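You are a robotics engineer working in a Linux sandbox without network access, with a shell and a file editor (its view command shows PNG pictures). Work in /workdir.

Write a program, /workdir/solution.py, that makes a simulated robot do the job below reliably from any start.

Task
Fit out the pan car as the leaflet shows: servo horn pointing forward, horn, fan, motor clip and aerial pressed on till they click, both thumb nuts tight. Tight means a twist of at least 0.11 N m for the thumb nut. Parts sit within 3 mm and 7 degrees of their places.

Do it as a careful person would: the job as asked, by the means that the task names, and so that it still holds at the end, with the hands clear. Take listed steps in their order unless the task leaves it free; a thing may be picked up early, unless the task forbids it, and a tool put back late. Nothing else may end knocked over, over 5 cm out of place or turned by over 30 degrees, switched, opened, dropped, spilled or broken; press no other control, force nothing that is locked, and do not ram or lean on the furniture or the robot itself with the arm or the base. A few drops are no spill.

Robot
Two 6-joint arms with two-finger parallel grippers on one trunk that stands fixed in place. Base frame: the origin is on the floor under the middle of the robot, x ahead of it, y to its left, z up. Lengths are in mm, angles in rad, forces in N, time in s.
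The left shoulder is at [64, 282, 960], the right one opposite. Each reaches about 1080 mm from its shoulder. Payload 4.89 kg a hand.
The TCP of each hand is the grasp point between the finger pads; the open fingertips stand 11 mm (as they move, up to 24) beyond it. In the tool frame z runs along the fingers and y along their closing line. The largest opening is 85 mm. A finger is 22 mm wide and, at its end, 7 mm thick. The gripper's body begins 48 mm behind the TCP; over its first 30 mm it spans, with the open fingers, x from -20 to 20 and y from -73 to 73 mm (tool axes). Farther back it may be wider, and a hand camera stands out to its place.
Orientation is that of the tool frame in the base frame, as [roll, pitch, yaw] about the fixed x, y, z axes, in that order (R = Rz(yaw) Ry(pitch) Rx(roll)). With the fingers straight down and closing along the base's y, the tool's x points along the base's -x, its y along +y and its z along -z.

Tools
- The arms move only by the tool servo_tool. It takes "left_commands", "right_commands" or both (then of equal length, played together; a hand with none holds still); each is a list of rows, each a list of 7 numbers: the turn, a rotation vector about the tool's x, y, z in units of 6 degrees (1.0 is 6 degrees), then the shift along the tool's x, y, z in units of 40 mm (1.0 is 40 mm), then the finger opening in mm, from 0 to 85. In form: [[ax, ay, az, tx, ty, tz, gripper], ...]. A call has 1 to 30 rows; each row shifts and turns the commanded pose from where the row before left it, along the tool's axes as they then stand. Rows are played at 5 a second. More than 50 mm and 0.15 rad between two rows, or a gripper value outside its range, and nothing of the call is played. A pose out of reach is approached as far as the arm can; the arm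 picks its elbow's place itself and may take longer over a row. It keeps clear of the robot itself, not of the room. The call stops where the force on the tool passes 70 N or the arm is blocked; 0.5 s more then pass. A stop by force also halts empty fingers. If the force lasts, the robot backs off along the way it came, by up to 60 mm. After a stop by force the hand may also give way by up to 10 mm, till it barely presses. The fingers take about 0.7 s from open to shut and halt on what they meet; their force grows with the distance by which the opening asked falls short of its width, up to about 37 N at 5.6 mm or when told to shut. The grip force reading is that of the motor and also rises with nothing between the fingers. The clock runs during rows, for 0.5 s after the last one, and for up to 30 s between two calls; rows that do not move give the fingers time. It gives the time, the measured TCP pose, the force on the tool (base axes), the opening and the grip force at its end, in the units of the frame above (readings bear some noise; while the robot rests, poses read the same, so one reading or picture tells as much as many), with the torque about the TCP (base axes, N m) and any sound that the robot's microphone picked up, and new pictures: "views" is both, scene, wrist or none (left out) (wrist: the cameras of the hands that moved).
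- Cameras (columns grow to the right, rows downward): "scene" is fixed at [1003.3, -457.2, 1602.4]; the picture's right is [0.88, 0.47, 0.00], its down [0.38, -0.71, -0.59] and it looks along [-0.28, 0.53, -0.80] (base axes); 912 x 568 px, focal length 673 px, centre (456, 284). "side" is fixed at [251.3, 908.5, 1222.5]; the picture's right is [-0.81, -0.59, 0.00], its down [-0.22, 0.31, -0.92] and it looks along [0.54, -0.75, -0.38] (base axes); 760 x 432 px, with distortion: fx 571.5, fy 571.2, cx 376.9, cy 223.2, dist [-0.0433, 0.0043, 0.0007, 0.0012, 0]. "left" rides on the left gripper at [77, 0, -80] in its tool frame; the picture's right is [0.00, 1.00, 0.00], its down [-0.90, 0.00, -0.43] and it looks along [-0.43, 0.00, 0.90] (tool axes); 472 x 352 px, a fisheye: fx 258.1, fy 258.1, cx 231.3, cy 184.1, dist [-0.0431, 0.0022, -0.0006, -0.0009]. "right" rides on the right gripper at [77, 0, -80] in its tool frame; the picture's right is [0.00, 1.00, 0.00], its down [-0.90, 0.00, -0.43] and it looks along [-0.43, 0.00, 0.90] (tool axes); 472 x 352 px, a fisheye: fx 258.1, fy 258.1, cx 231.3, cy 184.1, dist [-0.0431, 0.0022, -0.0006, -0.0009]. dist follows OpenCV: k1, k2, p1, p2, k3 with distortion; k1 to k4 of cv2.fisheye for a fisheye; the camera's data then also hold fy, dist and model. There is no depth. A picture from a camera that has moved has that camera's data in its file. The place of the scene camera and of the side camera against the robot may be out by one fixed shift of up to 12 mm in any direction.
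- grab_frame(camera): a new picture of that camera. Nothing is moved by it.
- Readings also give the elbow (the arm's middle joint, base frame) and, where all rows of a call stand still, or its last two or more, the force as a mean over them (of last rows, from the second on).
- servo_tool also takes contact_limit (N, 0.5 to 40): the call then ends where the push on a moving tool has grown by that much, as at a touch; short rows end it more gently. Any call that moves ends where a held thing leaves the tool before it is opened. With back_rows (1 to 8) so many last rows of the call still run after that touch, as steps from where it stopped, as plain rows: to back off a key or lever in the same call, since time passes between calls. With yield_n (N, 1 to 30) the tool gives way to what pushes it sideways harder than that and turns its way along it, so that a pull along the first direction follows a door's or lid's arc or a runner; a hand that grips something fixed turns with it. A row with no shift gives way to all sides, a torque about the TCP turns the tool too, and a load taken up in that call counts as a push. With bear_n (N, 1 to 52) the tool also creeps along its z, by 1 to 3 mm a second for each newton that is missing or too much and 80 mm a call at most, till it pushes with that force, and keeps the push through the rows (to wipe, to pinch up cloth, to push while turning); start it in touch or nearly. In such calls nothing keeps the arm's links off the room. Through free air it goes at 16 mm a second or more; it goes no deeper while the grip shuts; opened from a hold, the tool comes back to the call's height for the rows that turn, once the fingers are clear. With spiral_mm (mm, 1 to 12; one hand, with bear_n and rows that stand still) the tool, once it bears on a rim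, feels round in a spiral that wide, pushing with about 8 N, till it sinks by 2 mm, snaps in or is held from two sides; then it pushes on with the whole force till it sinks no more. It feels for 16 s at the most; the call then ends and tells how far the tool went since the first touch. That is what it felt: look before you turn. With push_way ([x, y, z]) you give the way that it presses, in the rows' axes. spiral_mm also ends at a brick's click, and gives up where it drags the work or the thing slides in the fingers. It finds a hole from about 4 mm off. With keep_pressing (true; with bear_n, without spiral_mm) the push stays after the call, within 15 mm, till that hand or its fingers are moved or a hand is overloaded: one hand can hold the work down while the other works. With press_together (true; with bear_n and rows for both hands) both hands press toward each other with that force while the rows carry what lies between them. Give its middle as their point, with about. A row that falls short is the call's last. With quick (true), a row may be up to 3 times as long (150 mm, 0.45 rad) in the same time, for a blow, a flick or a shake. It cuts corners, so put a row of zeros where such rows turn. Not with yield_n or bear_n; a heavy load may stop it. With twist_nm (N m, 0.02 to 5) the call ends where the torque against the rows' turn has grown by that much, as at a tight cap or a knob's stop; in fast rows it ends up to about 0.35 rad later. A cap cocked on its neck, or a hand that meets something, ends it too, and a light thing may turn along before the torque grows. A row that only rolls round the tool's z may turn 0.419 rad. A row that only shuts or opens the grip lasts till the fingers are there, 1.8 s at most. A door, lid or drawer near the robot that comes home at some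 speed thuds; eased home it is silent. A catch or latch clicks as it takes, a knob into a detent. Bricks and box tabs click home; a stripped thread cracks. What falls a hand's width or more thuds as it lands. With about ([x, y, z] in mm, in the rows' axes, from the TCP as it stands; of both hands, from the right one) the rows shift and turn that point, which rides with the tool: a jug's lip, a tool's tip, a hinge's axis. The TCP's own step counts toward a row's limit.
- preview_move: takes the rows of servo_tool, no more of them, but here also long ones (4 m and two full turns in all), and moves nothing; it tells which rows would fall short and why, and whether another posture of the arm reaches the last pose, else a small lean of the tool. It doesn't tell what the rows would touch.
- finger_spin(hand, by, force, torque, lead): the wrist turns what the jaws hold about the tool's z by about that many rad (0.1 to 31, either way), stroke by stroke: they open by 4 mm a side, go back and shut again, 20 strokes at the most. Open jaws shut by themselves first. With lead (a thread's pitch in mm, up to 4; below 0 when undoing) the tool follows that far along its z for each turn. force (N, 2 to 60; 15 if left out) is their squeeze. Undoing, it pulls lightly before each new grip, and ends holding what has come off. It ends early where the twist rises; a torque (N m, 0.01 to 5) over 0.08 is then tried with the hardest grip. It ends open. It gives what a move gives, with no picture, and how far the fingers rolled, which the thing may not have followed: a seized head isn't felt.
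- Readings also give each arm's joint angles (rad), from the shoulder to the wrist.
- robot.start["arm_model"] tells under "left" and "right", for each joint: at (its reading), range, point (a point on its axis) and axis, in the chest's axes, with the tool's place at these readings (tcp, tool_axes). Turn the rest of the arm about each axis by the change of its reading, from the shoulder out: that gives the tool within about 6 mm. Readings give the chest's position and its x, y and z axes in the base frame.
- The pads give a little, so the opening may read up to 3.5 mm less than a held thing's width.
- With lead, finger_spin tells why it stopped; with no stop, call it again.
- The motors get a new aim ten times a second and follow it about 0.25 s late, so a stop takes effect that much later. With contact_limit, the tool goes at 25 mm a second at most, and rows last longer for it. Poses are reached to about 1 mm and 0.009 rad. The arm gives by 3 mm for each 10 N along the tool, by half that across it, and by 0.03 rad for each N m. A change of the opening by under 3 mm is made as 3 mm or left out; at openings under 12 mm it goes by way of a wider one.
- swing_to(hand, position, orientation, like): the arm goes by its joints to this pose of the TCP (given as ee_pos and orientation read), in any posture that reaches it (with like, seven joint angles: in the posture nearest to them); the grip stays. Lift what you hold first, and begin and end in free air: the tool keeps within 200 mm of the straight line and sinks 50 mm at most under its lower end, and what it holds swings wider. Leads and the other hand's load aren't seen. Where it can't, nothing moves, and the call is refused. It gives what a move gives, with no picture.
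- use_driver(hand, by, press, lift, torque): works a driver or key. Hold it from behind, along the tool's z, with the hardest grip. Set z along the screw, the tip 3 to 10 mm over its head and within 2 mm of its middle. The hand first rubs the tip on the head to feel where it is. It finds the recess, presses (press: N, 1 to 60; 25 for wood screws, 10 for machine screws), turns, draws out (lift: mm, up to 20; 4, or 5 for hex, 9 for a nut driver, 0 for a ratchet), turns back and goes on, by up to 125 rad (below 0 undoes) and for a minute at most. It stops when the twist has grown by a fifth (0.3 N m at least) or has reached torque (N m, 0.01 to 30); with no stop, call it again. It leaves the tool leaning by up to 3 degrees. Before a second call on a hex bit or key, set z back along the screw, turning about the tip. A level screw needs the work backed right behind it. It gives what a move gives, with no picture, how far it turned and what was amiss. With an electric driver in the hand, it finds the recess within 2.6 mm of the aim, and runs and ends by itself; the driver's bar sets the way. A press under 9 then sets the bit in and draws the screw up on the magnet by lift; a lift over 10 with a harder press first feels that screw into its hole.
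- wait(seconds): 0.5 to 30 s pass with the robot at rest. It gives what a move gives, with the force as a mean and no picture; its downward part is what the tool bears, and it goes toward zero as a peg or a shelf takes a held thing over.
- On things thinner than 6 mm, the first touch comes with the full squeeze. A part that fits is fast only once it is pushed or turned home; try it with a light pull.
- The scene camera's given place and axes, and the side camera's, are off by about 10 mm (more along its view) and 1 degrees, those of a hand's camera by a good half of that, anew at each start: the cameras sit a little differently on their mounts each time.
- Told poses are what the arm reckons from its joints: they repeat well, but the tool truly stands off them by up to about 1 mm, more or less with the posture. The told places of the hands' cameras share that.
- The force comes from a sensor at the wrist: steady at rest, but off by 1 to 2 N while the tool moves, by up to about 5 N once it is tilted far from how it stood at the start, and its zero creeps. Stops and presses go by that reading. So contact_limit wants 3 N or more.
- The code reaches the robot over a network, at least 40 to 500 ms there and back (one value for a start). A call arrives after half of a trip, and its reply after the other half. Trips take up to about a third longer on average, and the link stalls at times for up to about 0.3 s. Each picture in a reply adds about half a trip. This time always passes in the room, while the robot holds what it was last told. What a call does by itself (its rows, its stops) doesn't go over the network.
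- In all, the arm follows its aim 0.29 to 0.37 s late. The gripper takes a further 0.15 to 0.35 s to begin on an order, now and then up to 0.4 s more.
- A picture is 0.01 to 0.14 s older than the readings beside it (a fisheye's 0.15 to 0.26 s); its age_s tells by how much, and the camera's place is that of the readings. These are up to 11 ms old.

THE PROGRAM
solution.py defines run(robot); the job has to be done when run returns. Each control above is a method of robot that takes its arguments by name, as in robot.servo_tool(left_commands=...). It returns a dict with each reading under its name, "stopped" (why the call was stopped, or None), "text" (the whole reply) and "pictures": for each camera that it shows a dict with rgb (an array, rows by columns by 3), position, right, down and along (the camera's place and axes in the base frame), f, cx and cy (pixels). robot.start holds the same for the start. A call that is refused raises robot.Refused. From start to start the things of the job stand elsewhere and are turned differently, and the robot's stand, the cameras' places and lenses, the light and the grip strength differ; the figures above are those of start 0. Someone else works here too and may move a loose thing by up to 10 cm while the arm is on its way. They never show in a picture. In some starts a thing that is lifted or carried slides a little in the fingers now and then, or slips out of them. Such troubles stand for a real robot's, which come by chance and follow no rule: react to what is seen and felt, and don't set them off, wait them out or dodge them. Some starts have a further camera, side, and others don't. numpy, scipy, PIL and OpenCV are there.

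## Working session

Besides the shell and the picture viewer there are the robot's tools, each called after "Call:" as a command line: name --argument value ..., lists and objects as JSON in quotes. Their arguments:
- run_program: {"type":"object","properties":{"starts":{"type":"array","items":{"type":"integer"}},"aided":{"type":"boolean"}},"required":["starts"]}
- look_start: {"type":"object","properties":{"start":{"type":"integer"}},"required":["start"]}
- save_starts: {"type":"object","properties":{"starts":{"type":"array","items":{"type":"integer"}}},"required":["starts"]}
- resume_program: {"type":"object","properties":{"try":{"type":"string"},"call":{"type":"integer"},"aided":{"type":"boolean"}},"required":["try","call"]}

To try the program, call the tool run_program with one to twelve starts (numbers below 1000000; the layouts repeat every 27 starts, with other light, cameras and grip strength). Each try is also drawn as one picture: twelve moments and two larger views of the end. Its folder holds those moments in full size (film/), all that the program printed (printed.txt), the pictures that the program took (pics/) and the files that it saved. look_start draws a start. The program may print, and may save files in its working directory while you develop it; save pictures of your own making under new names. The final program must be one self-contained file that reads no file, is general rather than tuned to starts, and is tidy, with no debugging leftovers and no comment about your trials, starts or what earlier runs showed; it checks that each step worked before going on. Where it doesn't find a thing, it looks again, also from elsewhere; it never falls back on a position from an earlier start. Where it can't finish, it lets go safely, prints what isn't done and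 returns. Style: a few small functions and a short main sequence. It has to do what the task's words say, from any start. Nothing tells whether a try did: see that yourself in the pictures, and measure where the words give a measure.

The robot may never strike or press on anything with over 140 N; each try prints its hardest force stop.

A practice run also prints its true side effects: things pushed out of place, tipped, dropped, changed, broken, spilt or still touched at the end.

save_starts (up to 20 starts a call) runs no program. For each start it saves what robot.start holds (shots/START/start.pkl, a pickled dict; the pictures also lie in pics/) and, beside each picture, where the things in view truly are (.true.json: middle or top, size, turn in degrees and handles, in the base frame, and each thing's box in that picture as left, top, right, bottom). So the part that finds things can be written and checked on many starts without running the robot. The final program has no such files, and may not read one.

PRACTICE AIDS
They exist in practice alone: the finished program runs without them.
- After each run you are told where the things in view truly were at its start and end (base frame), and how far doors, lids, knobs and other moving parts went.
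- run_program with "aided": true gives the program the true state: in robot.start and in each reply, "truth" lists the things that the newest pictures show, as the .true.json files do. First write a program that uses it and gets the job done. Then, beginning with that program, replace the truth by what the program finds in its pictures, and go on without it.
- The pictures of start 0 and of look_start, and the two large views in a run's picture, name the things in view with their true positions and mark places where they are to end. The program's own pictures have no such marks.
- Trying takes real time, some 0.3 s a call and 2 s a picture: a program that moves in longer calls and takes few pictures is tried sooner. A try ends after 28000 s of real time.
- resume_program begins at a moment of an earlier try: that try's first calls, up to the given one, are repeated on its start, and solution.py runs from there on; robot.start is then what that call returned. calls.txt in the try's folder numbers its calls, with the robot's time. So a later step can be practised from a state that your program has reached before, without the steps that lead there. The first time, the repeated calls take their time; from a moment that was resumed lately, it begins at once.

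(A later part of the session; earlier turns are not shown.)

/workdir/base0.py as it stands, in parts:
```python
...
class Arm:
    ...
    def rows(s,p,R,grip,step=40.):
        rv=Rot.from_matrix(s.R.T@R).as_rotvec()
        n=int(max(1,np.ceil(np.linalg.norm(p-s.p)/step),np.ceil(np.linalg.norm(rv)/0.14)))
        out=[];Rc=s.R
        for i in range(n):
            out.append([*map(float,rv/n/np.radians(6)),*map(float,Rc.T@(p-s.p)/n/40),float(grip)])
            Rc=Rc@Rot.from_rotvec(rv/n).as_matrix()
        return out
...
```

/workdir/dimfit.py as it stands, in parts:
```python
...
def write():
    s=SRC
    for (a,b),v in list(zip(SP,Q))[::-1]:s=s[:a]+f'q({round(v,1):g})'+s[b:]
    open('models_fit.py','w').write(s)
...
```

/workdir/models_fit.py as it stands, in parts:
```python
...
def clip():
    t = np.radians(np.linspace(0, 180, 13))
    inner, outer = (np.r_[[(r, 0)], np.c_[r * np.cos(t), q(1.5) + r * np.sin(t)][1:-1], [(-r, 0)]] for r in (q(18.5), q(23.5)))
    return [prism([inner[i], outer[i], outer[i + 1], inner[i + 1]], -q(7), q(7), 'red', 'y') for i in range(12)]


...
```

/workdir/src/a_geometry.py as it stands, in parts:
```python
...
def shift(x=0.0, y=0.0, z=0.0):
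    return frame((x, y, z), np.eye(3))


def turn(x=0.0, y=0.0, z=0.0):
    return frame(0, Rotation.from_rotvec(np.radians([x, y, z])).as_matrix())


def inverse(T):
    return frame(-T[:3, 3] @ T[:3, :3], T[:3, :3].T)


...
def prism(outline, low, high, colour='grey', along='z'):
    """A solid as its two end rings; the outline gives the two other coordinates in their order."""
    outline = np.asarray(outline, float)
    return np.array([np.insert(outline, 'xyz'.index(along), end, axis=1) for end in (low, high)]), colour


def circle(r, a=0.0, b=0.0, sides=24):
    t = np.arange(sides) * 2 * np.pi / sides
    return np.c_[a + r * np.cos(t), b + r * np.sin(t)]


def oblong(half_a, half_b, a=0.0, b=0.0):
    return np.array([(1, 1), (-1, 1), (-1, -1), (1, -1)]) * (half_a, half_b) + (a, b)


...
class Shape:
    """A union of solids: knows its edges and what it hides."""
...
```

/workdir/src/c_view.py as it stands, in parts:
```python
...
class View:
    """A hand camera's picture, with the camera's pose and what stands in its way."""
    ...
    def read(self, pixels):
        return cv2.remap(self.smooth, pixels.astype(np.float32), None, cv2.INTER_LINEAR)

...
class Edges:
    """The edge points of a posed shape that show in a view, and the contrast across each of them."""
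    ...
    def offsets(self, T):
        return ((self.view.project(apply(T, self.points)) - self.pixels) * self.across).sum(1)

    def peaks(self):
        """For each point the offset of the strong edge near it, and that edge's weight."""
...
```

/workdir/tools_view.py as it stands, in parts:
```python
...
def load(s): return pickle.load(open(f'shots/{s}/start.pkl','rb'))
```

View /workdir/v/a.png

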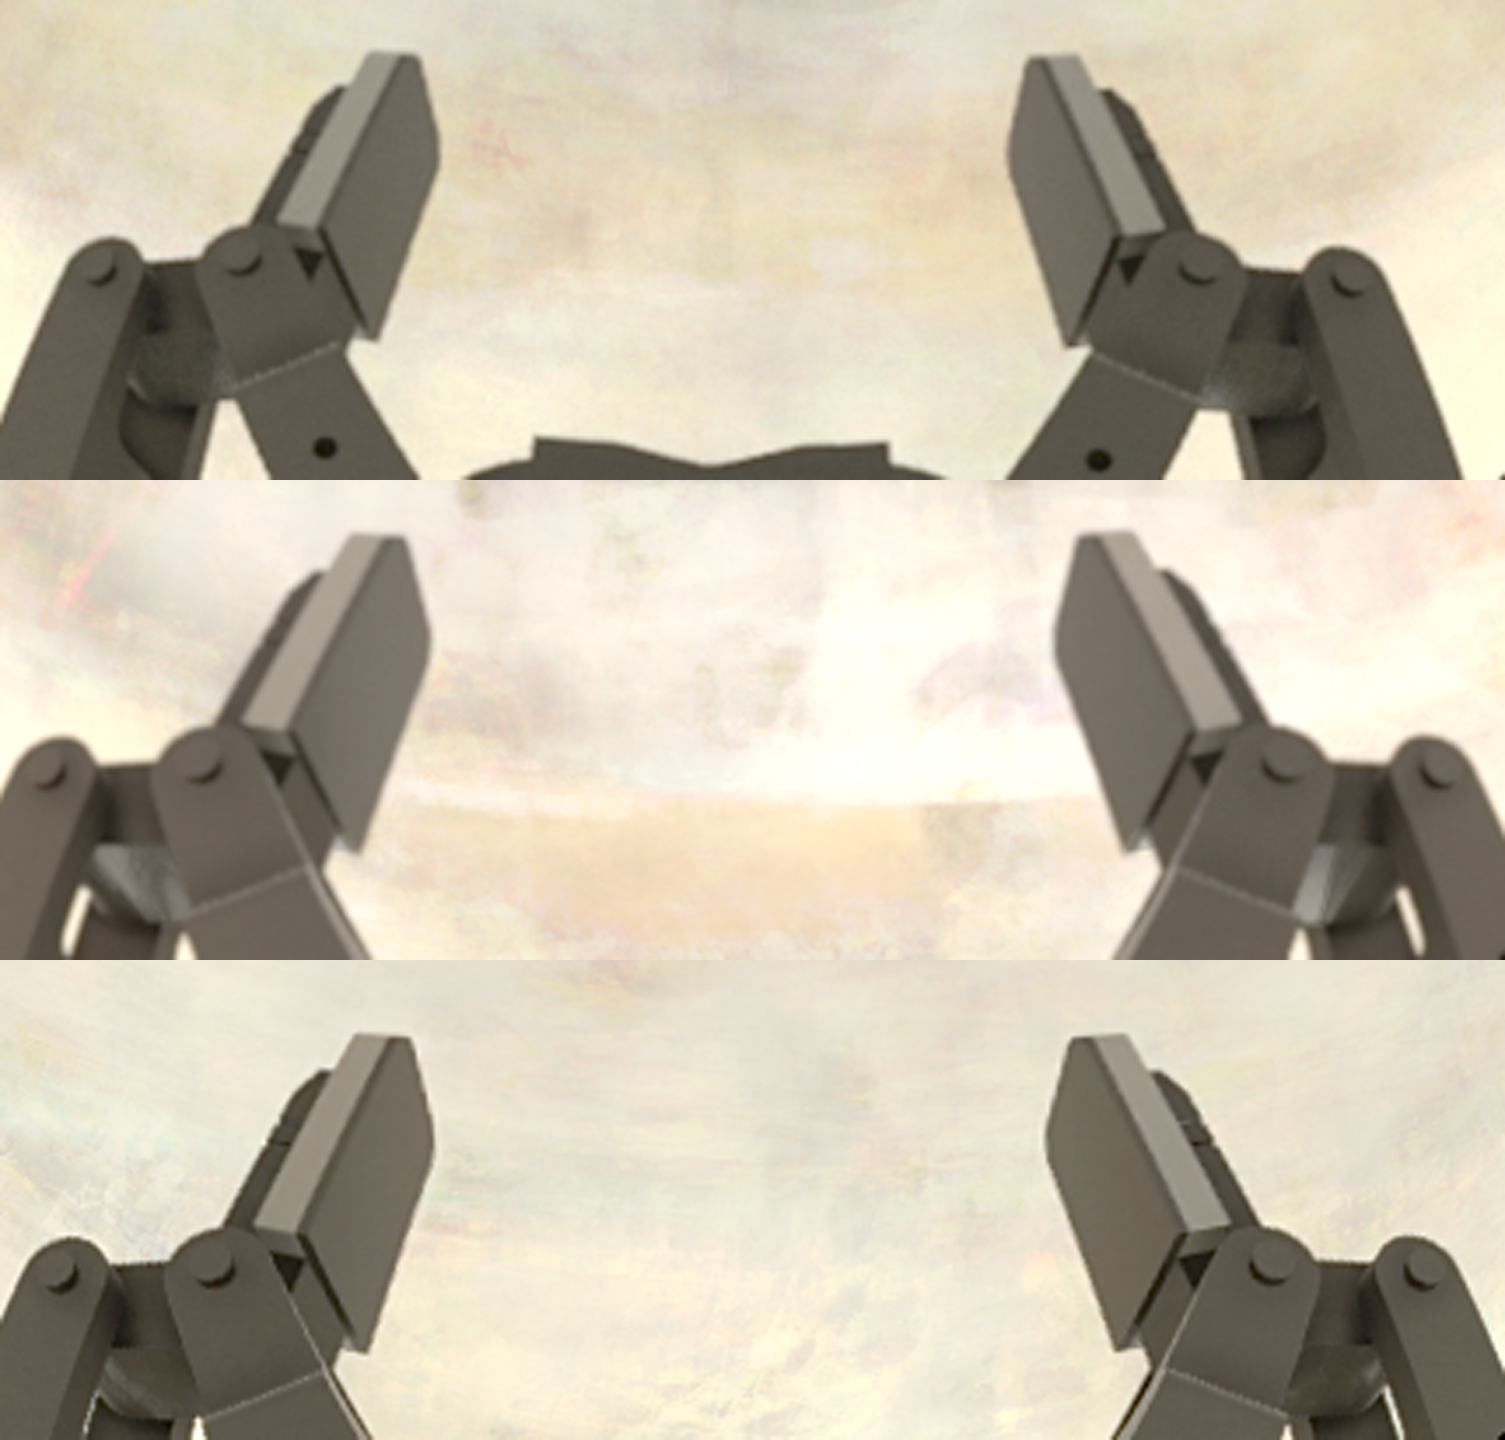

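```bash
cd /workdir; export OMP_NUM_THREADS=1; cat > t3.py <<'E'
import pickle
exec(open('src/a_geometry.py').read());exec(open('src/c_view.py').read())
np.set_printoptions(suppress=True,linewidth=200,precision=2)
D=pickle.load(open('fing.pkl','rb'))
def link(a,b,r):
    return cv2.convexHull(np.float32(np.r_[circle(r,*a,16),circle(r,*b,16)]))[:,0].astype(float)
P0=np.array([11,42.5,49,-26.5,11, 50,-33.5,5.5,19.5, 68,-40,5.5,13.5, 13.2,-77.5,55,-80,2.3,20.5,2.3,14.5])
def model(P):
    out=[]
    for s in(-1,1):
        out+=[prism(oblong(P[0],(P[2]-P[1])/2,0,s*(P[1]+P[2])/2),P[3],P[4]),
          prism(circle(P[7],s*P[5],P[6],24),-P[8],P[8],along='x'),prism(circle(P[11],s*P[9],P[10],24),-P[12],P[12],along='x'),
          prism(circle(P[17],s*P[5],P[6],12),-P[18],P[18],along='x'),prism(circle(P[19],s*P[9],P[10],12),-P[20],P[20],along='x')]
    return out
def draw(P,mounts):
    sh=Shape(model(P),1.0);rows=[]
    for k,m in mounts.items():
        v=View(D[k][0],m);a=v.rgb[215:,10:235,::-1].astype(float);b=v.rgb[215:,235:460,::-1].astype(float)
        im=cv2.resize((np.clip(np.hstack([a,b])/150,0,1)**.55*255).astype(np.uint8),None,fx=4,fy=4,interpolation=cv2.INTER_CUBIC)
        for p in Edges(v,sh,np.eye(4),2).pixels:cv2.circle(im,tuple(((p-(10,215)+.5)*4*16-8).astype(int).tolist()),14,(0,0,255),-1,cv2.LINE_AA,4)
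        rows.append(im)
    cv2.imwrite('v/a.png',np.vstack(rows))
if __name__=='__main__':draw(P0,{k:D[k][1] for k in ('0L','22L')})
E
python t3.py
```

```text
(no output)
```

View /workdir/v/a.png

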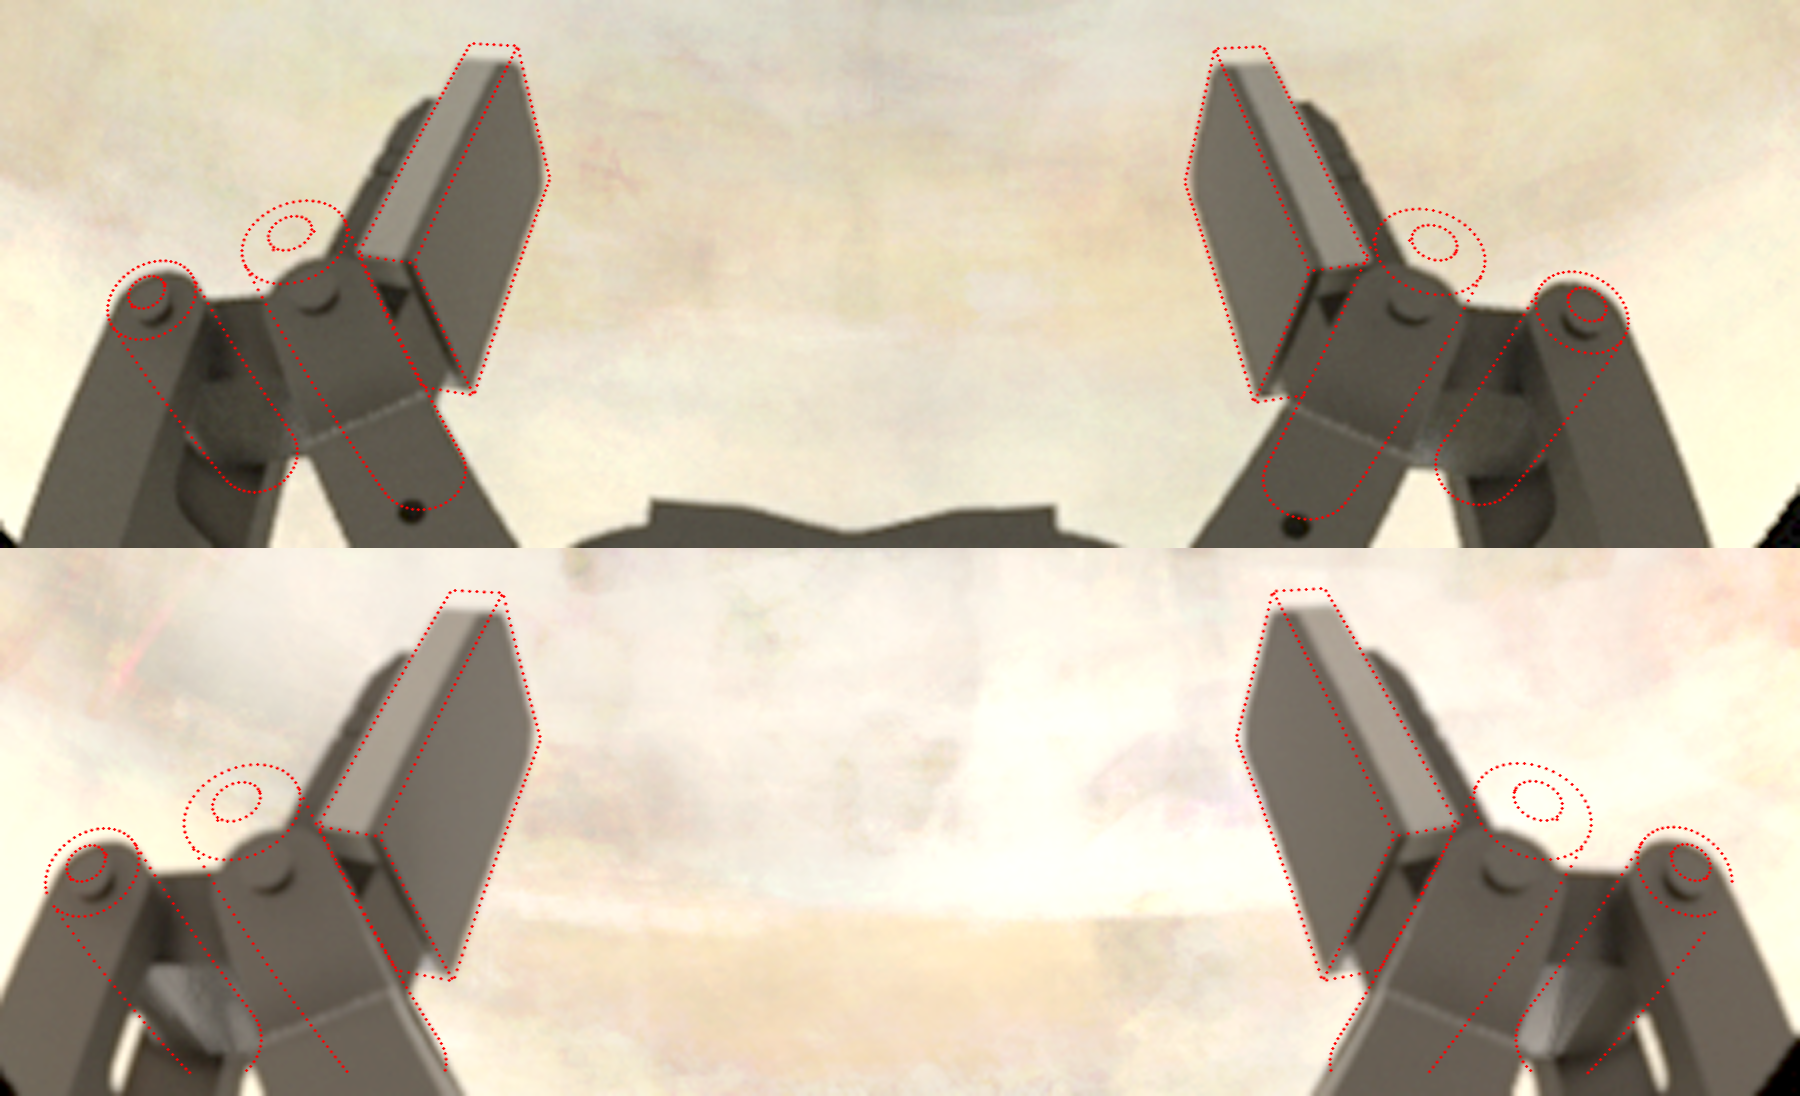

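```bash
cd /workdir; export OMP_NUM_THREADS=1; cat > t4.py <<'E'
from t3 import *
import t3
def bar(y,z,r,ang,length,s):
    t=np.radians(ang+np.linspace(90,270,9));d=np.array([np.cos(np.radians(ang)),np.sin(np.radians(ang))])
    o=np.c_[y+r*np.cos(t),z+r*np.sin(t)];o=np.r_[o,[o[-1]+length*d,o[0]+length*d]]
    return (o*(s,1))[::s]
P=np.array([11,42.8,49,-26.5,9, 50,-35.5,5.5,-131,13.5, 68,-41,5.3,-100,13.5,44.])
def model(P):
    out=[]
    for s in(-1,1):
        out+=[prism(oblong(P[0],(P[2]-P[1])/2,0,s*(P[1]+P[2])/2),P[3],P[4]),
          prism(bar(P[5],P[6],P[7],P[8],55,s),-P[9],P[9],along='x'),prism(bar(P[10],P[11],P[12],P[13],55,s),-P[14],P[14],along='x')]
    return out
t3.model=model
corners=lambda P:np.concatenate([r.reshape(-1,3) for r,_ in model(P)])
V=[View(D[k][0],D[k][1]) for k in('0L','22L')]
I=np.eye(4)
for reach in (6,5,4,3,3,2,2,2):
    sh=Shape(model(P),1.0);dC=np.array([(corners(P+.01*d)-sh.corners)/.01 for d in np.eye(len(P))]);J=[];r=[];w=[]
    for v in V:
        e=Edges(v,sh,I,reach);g=np.array([e.offsets(shift(*d*.01))/.01 for d in np.eye(3)]).T
        a,b=sh.ends[0][e.index],sh.ends[1][e.index];s=sh.share[e.index]
        J.append(np.einsum('qnk,nk->nq',dC[:,a]*(1-s)+dC[:,b]*s,g));o,ww=e.peaks();r.append(o);w.append(ww)
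    J=np.concatenate(J);r=np.concatenate(r);w=np.concatenate(w);x=np.zeros(len(P))
    for _ in range(6):
        ww=w/(1+((r-J@x)/(reach/4))**2);x=np.linalg.solve(J.T@(J*ww[:,None])+np.eye(len(P))*.5,J.T@(ww*r))
    P+=x
print(P,np.median(abs(r[w>.5])))
sh=Shape(model(P),1.0)
def move(d):return shift(*d[:3])@turn(*d[3:])
M={}
for k in D:
    v=View(D[k][0],D[k][1]);T=I.copy();m0=D[k][2]
    for reach in (4,3,2,2,1.5):
        e=Edges(v,sh,T,reach);J=np.array([e.offsets(move(d*.01)@T)/.01 for d in np.eye(6)]).T;r,w=e.peaks();x=np.zeros(6)
        for _ in range(6):
            ww=w/(1+((r-J@x)/(reach/4))**2);H=J.T@(J*ww[:,None]);x=np.linalg.solve(H,J.T@(ww*r))
        T=move(x)@T
    print(k,T[:3,3],np.degrees(Rotation.from_matrix(T[:3,:3]).as_rotvec()),np.sqrt(np.diag(np.linalg.inv(H))),np.median(abs(r[w>.5])))
    M[k]=inverse(T)@D[k][1]
draw(P,{k:M[k] for k in('0L','22L')})
E
python t4.py
```

```text
[  12.12   43.38   48.49  -27.38   12.2    51.26  -33.09    6.23 -130.77   10.5    68.22  -40.39    6.01  -97.12   11.76   44.  ] 0.17046454548835754
0L [0.13 0.01 0.06] [-0.07  0.12 -0.13] [0.08 0.04 0.06 0.09 0.14 0.1 ] 0.14098317921161652
22L [-0.09  0.05 -0.05] [ 0.06 -0.09  0.05] [0.07 0.05 0.05 0.1  0.14 0.12] 0.1123107373714447
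0R [-0.3  -0.03 -1.19] [ 0.05 -0.26 -0.5 ] [0.08 0.04 0.05 0.1  0.14 0.11] 0.1606391817331314
```

View /workdir/v/a.png

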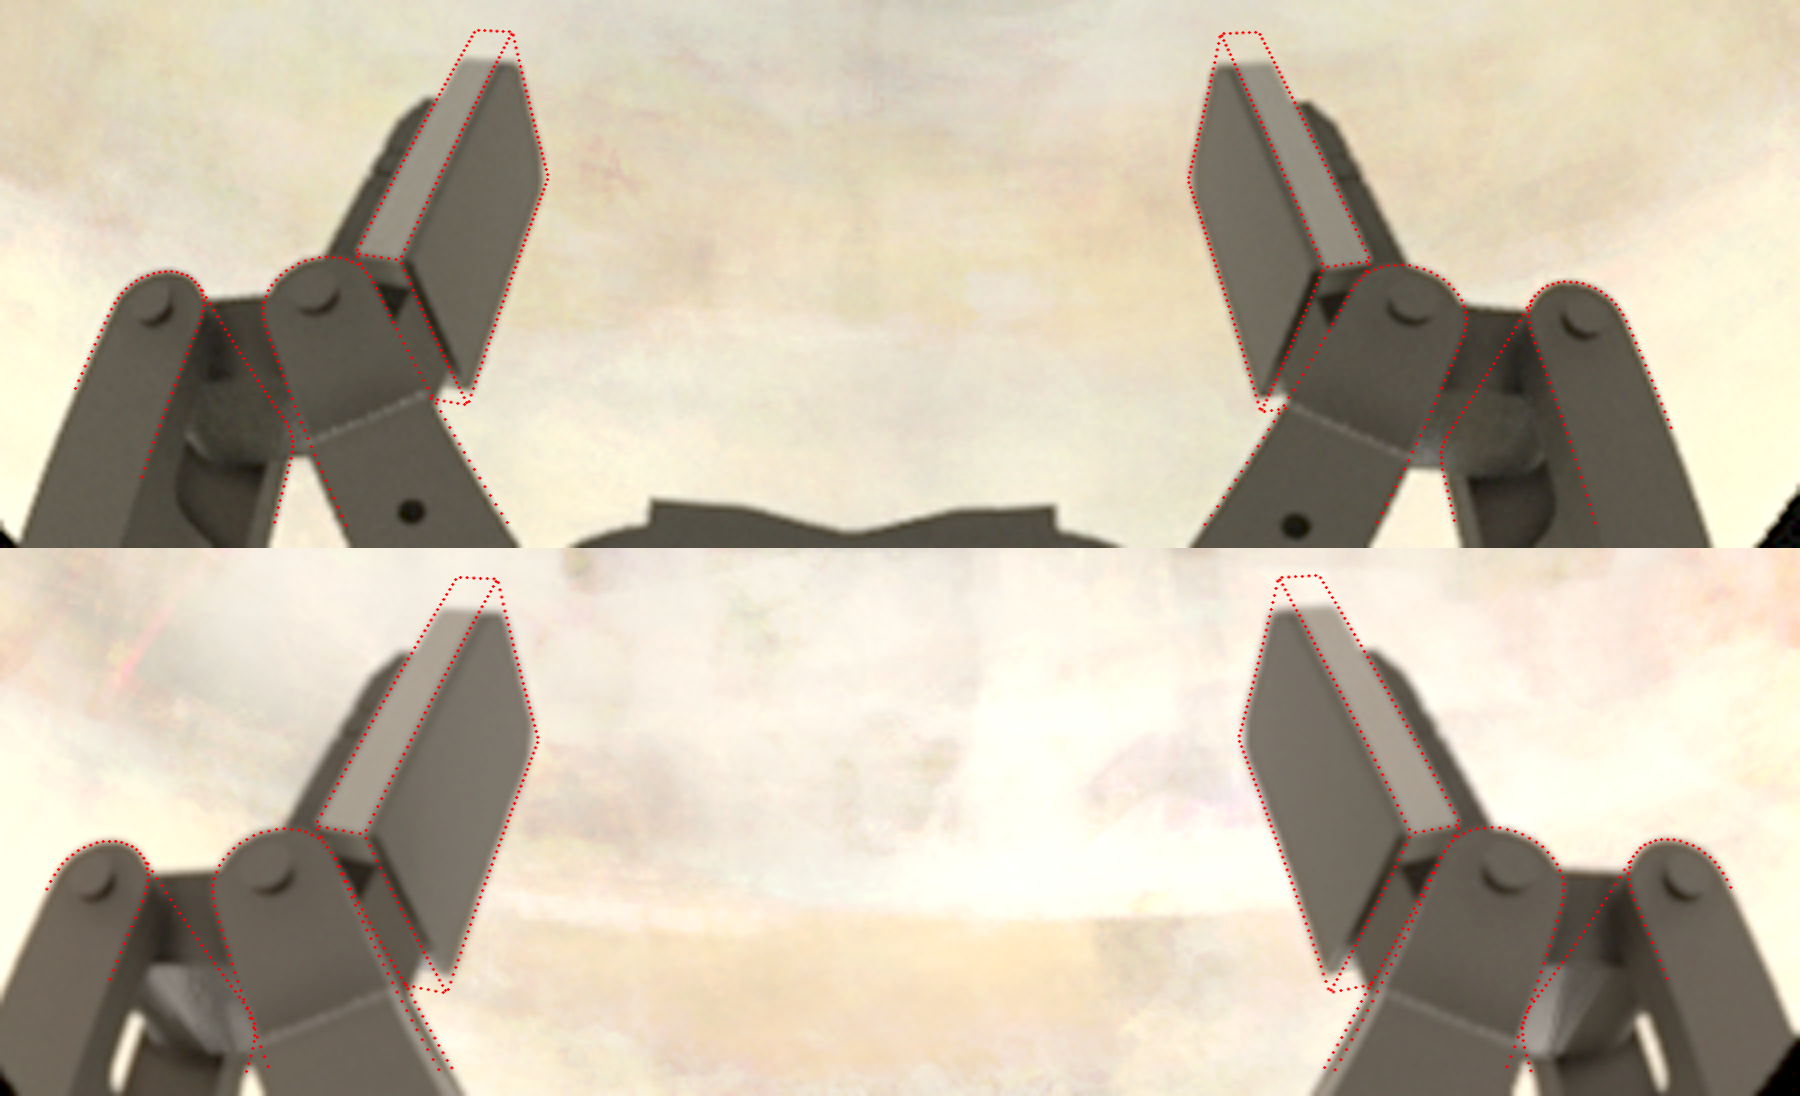

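```bash
cd /workdir; export OMP_NUM_THREADS=1; python - <<'E'
s=open('t4.py').read()
s=s.replace("P=np.array([11,42.8,49,-26.5,9, 50,-35.5,5.5,-131,13.5, 68,-41,5.3,-100,13.5,44.])","P=np.array([11,44,48.8,-26.5,8.5, 51.2,-33.1,6.2,-131,10.5, 68.2,-40.4,6,-97,11.8,10,42.6,-25.5,9.5])")
s=s.replace("P[3],P[4]),","P[3],P[4]),prism(oblong(P[15],(P[1]-P[16])/2,0,s*(P[1]+P[16])/2),P[17],P[18],'pad'),").replace("(6,5,4,3,3,2,2,2)","(3,3,2,2,2,1.5,1.5,1.5)")
open('t4.py','w').write(s)
E
python t4.py
```

```text
[  10.75   44.32   49.52  -26.2     7.95   51.    -33.33    6.16 -130.9    10.85   68.23  -40.4     6.02  -97.11   11.76   10.77   42.73  -26.26   10.83] 0.13061533123254776
0L [0.04 0.02 0.02] [-0.06  0.01 -0.1 ] [0.06 0.03 0.05 0.09 0.11 0.09] 0.08933994546532631
22L [-0.05  0.04 -0.04] [ 0.07 -0.04  0.06] [0.05 0.04 0.04 0.1  0.12 0.11] 0.12377742677927017
0R [-0.24 -0.02 -1.21] [ 0.04 -0.17 -0.5 ] [0.06 0.03 0.04 0.09 0.12 0.11] 0.14647971838712692
```

View /workdir/v/a.png

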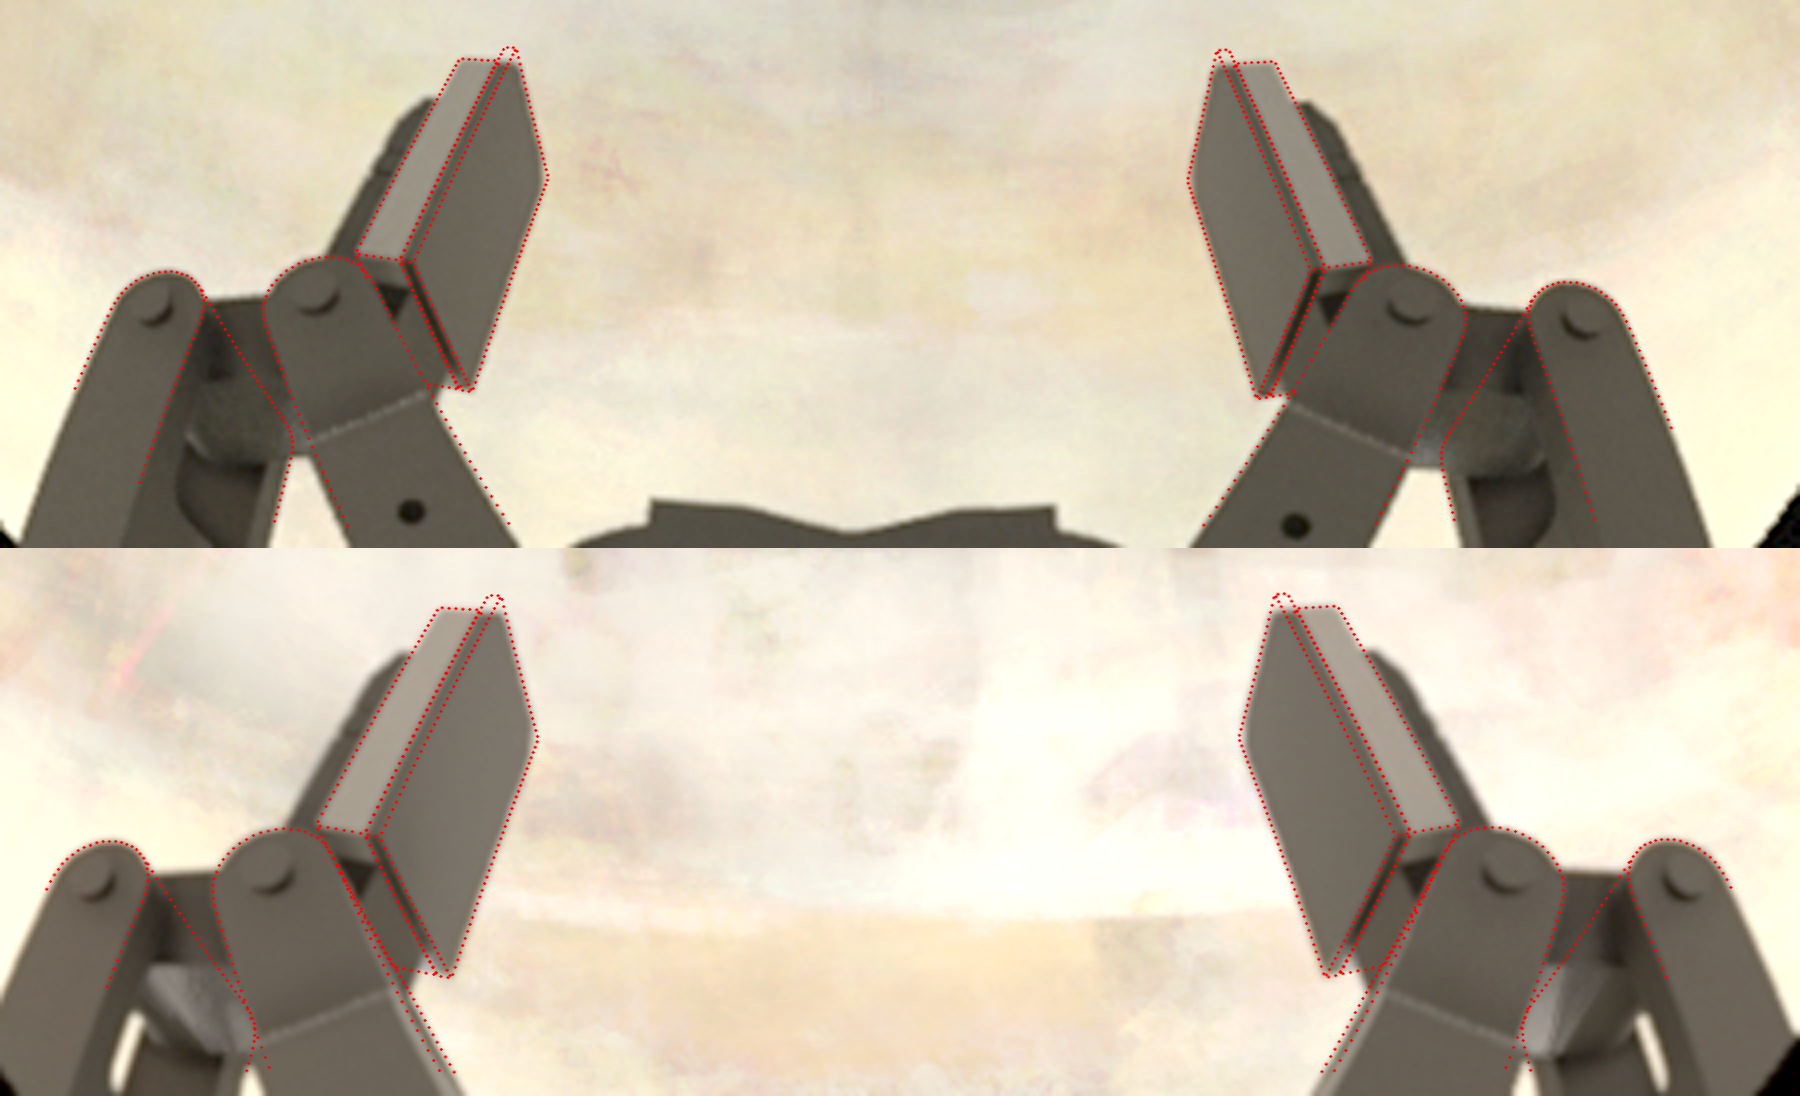

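```bash
cd /workdir; export OMP_NUM_THREADS=1; cat runs/007_start22/ctl.txt | cut -c1-150; python - <<'E'
import pickle
exec(open('src/a_geometry.py').read())
np.set_printoptions(suppress=True,linewidth=200,precision=2)
log=pickle.load(open('runs/007_start22/log.pkl','rb'))
r=log[0][1];print({k:(v if k not in('pictures',) else {c:{a:b for a,b in p.items() if a!='rgb'} for c,p in v.items()}) for k,v in r.items()})
s=pickle.load(open('shots/0/start.pkl','rb'));print(s.keys());print(s['arm_model']['left'])
E
```

```text
start [700.5 298.9 900.1]
zero 4.3 d [-0.4  0.5  0.2] r [-1. -2.  0.] p [700.1 299.4 900.3]
zero 5.3 d [0. 0. 0.] r [0. 0. 0.] p [700.1 299.4 900.3]
zero 6.4 d [0. 0. 0.] r [0. 0. 0.] p [700.1 299.4 900.3]
y0.1 7.4 d [0. 0. 0.] r [0. 0. 0.] p [700.1 299.4 900.3]
y0.1 8.5 d [0. 0. 0.] r [0. 0. 0.] p [700.1 299.4 900.3]
y0.1 9.5 d [0. 0. 0.] r [0. 0. 0.] p [700.1 299.4 900.3]
y0.3 10.6 d [0.2 1.2 0. ] r [0. 0. 0.] p [700.3 300.6 900.3]
y0.3 11.6 d [ 0.  -0.2  0.1] r [0. 0. 0.] p [700.3 300.4 900.4]
y0.3 12.7 d [0. 0. 0.] r [0. 0. 0.] p [700.3 300.4 900.4]
y-0.3 13.7 d [0. 0. 0.] r [0. 0. 0.] p [700.3 300.4 900.4]
y-0.3 14.8 d [0. 0. 0.] r [0. 0. 0.] p [700.3 300.4 900.4]
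y0.6 15.8 d [0. 0. 0.] r [0. 0. 0.] p [700.3 300.4 900.4]
y-0.6 16.9 d [0. 0. 0.] r [0. 0. 0.] p [700.3 300.4 900.4]
y1 17.9 d [-0.5  0.7  0.2] r [0. 0. 0.] p [699.8 301.1 900.6]
y-1 19.0 d [ 0.4 -0.9 -0.3] r [0. 0. 0.] p [700.2 300.2 900.3]
y1 20.1 d [-0.4  1.   0. ] r [0. 0. 0.] p [699.8 301.2 900.3]
y-1 21.1 d [ 0.7 -1.   0.2] r [0. 0. 0.] p [700.5 300.2 900.5]
y3 22.2 d [-0.6  3.1 -0.2] r [0. 0. 0.] p [699.9 303.3 900.3]
y-3 23.2 d [ 0.9 -3.2  0.1] r [0. 0. 0.] p [700.8 300.1 900.4]
y10 24.3 d [-0.3 10.2 -0.1] r [0. 0. 0.] p [700.5 310.3 900.3]
y-10 25.3 d [ -0.2 -10.4   0.2] r [0. 0. 0.] p [700.3 299.9 900.5]
z0.3 26.4 d [ 0.1  0.2 -0.1] r [0. 0. 0.] p [700.4 300.1 900.4]
z0.3 27.4 d [-0.2 -0.1 -0.9] r [0. 0. 0.] p [700.2 300.  899.5]
z-0.3 28.5 d [ 0.   0.  -0.1] r [0. 0. 0.] p [700.2 300.  899.4]
z1 29.5 d [0. 0. 0.] r [0. 0. 0.] p [700.2 300.  899.4]
z1 30.6 d [ 0.1  0.  -0.9] r [0. 0. 0.] p [700.3 300.  898.5]
z1 31.6 d [ 0.1  0.1 -1.2] r [0. 0. 0.] p [700.4 300.1 897.3]
z1 32.7 d [-0.1 -0.1 -0.8] r [0. 0. 0.] p [700.3 300.  896.5]
z-4 33.8 d [0.1 0.1 3.6] r [0. 0. 0.] p [700.4 300.1 900.1]
ry0.2 34.8 d [0.  0.  0.5] r [0. 0. 0.] p [700.4 300.1 900.6]
ry0.2 35.9 d [ 0.   0.  -0.1] r [0. 0. 0.] p [700.4 300.1 900.5]
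ry-0.2 36.9 d [0. 0. 0.] r [0. 0. 0.] p [700.4 300.1 900.5]
ry1 38.0 d [ 0.  -0.1  0.1] r [-2.2 21.  -1.2] p [700.4 300.  900.6]
ry-1 39.0 d [-0.3  0.1 -0.2] r [ -0.  -19.    1.2] p [700.1 300.1 900.4]
z20 in 5 40.9 d [  0.1  -0.2 -20.3] r [0. 0. 0.] p [700.2 299.9 880.1]
zero 41.9 d [0.  0.  0.2] r [0. 0. 0.] p [700.2 299.9 880.3]
z-20 in 5 43.8 d [-0.1  0.1 19.4] r [0. 0. 0.] p [700.1 300.  899.7]
zero 44.8 d [0.1 0.  0. ] r [0. 0. 0.] p [700.2 300.  899.7]
y120 46.3 d [-1.000e-01  1.202e+02 -1.000e-01] r [-2. -2.  0.] p [700.1 420.2 899.6]
zero 47.4 d [ 0.1 -0.4  0. ] r [ 2.  2. -0.] p [700.2 419.8 899.6]
zero 48.8 d [0. 0. 0.] r [0. 0. 0.] p [700.2 419.8 899.6]
y-120 hold 50.9 d [ 1.000e-01 -1.199e+02  2.000e-01] r [0. 0. 0.] p [700.3 299.9 899.8]
zero 51.9 d [0.  0.1 0. ] r [0. 0. 0.] p [700.3 300.  899.8]
conv [ 0.1  0.2 -0.1] [-0.1  2.6 -1.5]
conv [ 0.1  0.2 -0.3] [-1.6  1.3 -3.5]
conv [-0.7 -0.4  0.5] [ 4.6 -7.9  5.5]
conv [ 0.   0.4 -0.3] [-3.   2.7 -3.5]
conv [ 0.3 -0.5 -0.2] [-2.2  2.   5.5]
conv [-0.2  0.5  0. ] [ 2.  -4.9 -3.5]
{'stopped': None, 'text': "t: 67.9\nleft_ee_pos: [860.0, 345.3, 848.9]\nleft_orientation: [3.107, 0.131, -0.003]\nleft_force: [0.5, -0.8, -0.3]\nleft_ft_torque: [0.09, 0.06, -0.02]\nleft_gripper_width: 85.0\nleft_finger_force: 0.2\nleft_joint angles: [-0.082, 0.953, 0.0, 0.887, 1.707, 1.546, 3.058]\nleft_elbow: [406.1, 441.2, 1206.0]\nleft hand out of reach, approached as far as the arm can: row 1 (row 1: joint 6 at its end (1 is at the shoulder); short by 10.0 mm and 0.122 rad)\nright_ee_pos: [560.1, -499.5, 999.6]\nright_orientation: [-3.142, 0.0, -3.14]\nright_force: [0.2, 0.7, -0.1]\nright_ft_torque: [-0.12, 0.03, -0.01]\nright_gripper_width: 85.0\nright_finger_force: 0.1\nright_joint angles: [-0.426, 0.054, 0.0, 1.888, 1.944, 1.571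, -0.428]\nright_elbow: [83.9, -423.0, 1384.0]\nleft joints allow a turn about the tool's z of: [6.109, 0.0]\nchest position: [-0.1, 0.1, 959.8]\nchest axes: [[1.0, 0.0, 0.0], [0.0, 1.0, 0.0], [0.0, 0.0, 1.0]]", 't': 67.9, 'left_ee_pos': [860.0, 345.3, 848.9], 'left_orientation': [3.107, 0.131, -0.003], 'left_force': [0.5, -0.8, -0.3], 'left_ft_torque': [0.09, 0.06, -0.02], 'left_gripper_width': 85.0, 'left_finger_force': 0.2, 'left_joint angles': [-0.082, 0.953, 0.0, 0.887, 1.707, 1.546, 3.058], 'left_elbow': [406.1, 441.2, 1206.0], 'left hand out of reach, approached as far as the arm can': 'row 1 (row 1: joint 6 at its end (1 is at the shoulder); short by 10.0 mm and 0.122 rad)', 'right_ee_pos': [560.1, -499.5, 999.6], 'right_orientation': [-3.142, 0.0, -3.14], 'right_force': [0.2, 0.7, -0.1], 'right_ft_torque': [-0.12, 0.03, -0.01], 'right_gripper_width': 85.0, 'right_finger_force': 0.1, 'right_joint angles': [-0.426, 0.054, 0.0, 1.888, 1.944, 1.571, -0.428], 'right_elbow': [83.9, -423.0, 1384.0], "left joints allow a turn about the tool's z of": [6.109, 0.0], 'chest position': [-0.1, 0.1, 959.8], 'chest axes': [[1.0, 0.0, 0.0], [0.0, 1.0, 0.0], [0.0, 0.0, 1.0]], 'truth': [{'name': 'pan car chassis', 'centre': [848.0, 129.0, 769.0], 'size': [347.0, 196.0, 58.0], 'yaw': -94.0, 'tilt': 0, 'foot_top_z': [740.0, 798.0]}, {'name': 'steering servo', 'centre': [833.0, 377.0, 761.0], 'size': [20.0, 54.0, 43.0], 'yaw': 6.0, 'tilt': 0, 'foot_top_z': [740.0, 783.0]}, {'name': 'radio receiver', 'centre': [694.0, 164.0, 748.0], 'size': [36.0, 24.0, 16.0], 'yaw': 151.0, 'tilt': 0, 'foot_top_z': [740.0, 756.0]}, {'name': 'speed controller', 'centre': [696.0, 70.0, 752.0], 'size': [38.0, 32.0, 24.0], 'yaw': 170.0, 'tilt': 0, 'foot_top_z': [740.0, 764.0]}, {'name': 'lap transponder',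 'centre': [885.0, 352.0, 747.0], 'size': [18.0, 22.0, 14.0], 'yaw': 158.0, 'tilt': 0, 'foot_top_z': [740.0, 754.0]}, {'name': 'short race battery', 'centre': [690.0, -161.0, 752.0], 'size': [47.0, 96.0, 25.0], 'yaw': -93.0, 'tilt': 0, 'foot_top_z': [740.0, 765.0]}, {'name': 'battery strap', 'centre': [888.0, -195.0, 745.0], 'size': [16.0, 136.0, 10.0], 'yaw': -83.0, 'tilt': 0, 'foot_top_z': [740.0, 750.0]}, {'name': 'foam bumper', 'centre': [655.0, 342.0, 749.0], 'size': [38.0, 132.0, 18.0], 'yaw': 60.0, 'tilt': 0, 'foot_top_z': [740.0, 758.0]}, {'name': 'bumper brace', 'centre': [839.0, 459.0, 744.0], 'size': [18.0, 80.0, 9.0], 'yaw': 80.0, 'tilt': 0, 'foot_top_z': [740.0, 749.0]}, {'name': 'brushless motor', 'centre': [826.0, -261.0, 758.0], 'size': [36.0, 64.0, 36.0], 'yaw': 65.0, 'tilt': 0, 'foot_top_z': [740.0, 776.0]}, {'name': 'servo horn', 'centre': [932.0, 392.0, 745.0], 'size': [31.0, 14.0, 11.0], 'yaw': 37.0, 'tilt': 0, 'foot_top_z': [740.0, 751.0]}, {'name': 'cooling fan', 'centre': [687.0, 245.0, 745.0], 'size': [30.0, 30.0, 10.0], 'yaw': -93.0, 'tilt': 0, 'foot_top_z': [740.0, 750.0]}, {'name': 'motor clip', 'centre': [713.0, -93.0, 747.0], 'size': [47.0, 14.0, 25.0], 'yaw': 75.0, 'tilt': 90, 'foot_top_z': [740.0, 754.0]}, {'name': 'aerial mast', 'centre': [791.0, 417.0, 782.0], 'size': [15.0, 15.0, 84.0], 'yaw': -60.0, 'tilt': 0, 'foot_top_z': [740.0, 824.0]}, {'name': 'thumb nut', 'centre': [898.0, -115.0, 746.0], 'size': [19.0, 19.0, 13.0], 'yaw': -112.0, 'tilt': 0, 'foot_top_z': [740.0, 753.0]}, {'name': 'thumb nut', 'centre': [648.0, -279.0, 746.0], 'size': [19.0, 19.0, 13.0], 'yaw': 154.0, 'tilt': 0, 'foot_top_z': [740.0, 753.0]}], 'pictures': {'left': {'position': array([945.9, 348.7, 918.1]), 'right': array([ 0.  , -1.  ,  0.03]), 'down': array([-0.84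,  0.02,  0.54]), 'along': array([-0.55, -0.03, -0.84]), 'f': 258.1, 'cx': 231.3, 'cy': 184.1, 'fy': 258.1, 'dist': array([-0.04,  0.  , -0.  , -0.  ]), 'model': 'fisheye', 'age_s': 0.237}}}
dict_keys(['stopped', 'text', 't', 'left_ee_pos', 'left_orientation', 'left_force', 'left_ft_torque', 'left_gripper_width', 'left_finger_force', 'left_joint angles', 'left_elbow', 'right_ee_pos', 'right_orientation', 'right_force', 'right_ft_torque', 'right_gripper_width', 'right_finger_force', 'right_joint angles', 'right_elbow', 'chest position', 'chest axes', 'pictures', 'arm_model'])
{'at': [-0.0274, 0.32132, 0.0, 1.48562, 1.80694, 1.57062, -0.0274], 'range': [[-2.96706, 2.96706], [-1.65806, 1.95477], [0.0, 0.0], [0.03491, 2.86234], [-1.15192, 4.76475], [-2.96706, 2.96706], [-3.05433, 3.05433]], 'point': [[60.0, 420.0, 0.0], [63.8, 282.1, 0.0], [63.8, 282.1, 0.0], [194.4, 416.7, 403.2], [575.4, 427.1, 311.5], [578.8, 300.1, 311.5], [678.8, 302.9, 211.5]], 'axis': [[0.0, 0.0, -1.0], [-0.0274, 0.9996, 0.0], [0.0, 0.0, 0.0], [-0.0274, 0.9996, 0.0], [0.0274, -0.9996, 0.0], [0.9996, 0.0274, 0.0], [0.0, 0.0003, 1.0]], 'slides': [False, False, False, False, False, False, False], 'tcp': [678.8, 302.8, 69.5], 'tool_axes': [[-1.0, 0.0, 0.0], [0.0, 1.0, -0.0003], [0.0, -0.0003, -1.0]]}
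```

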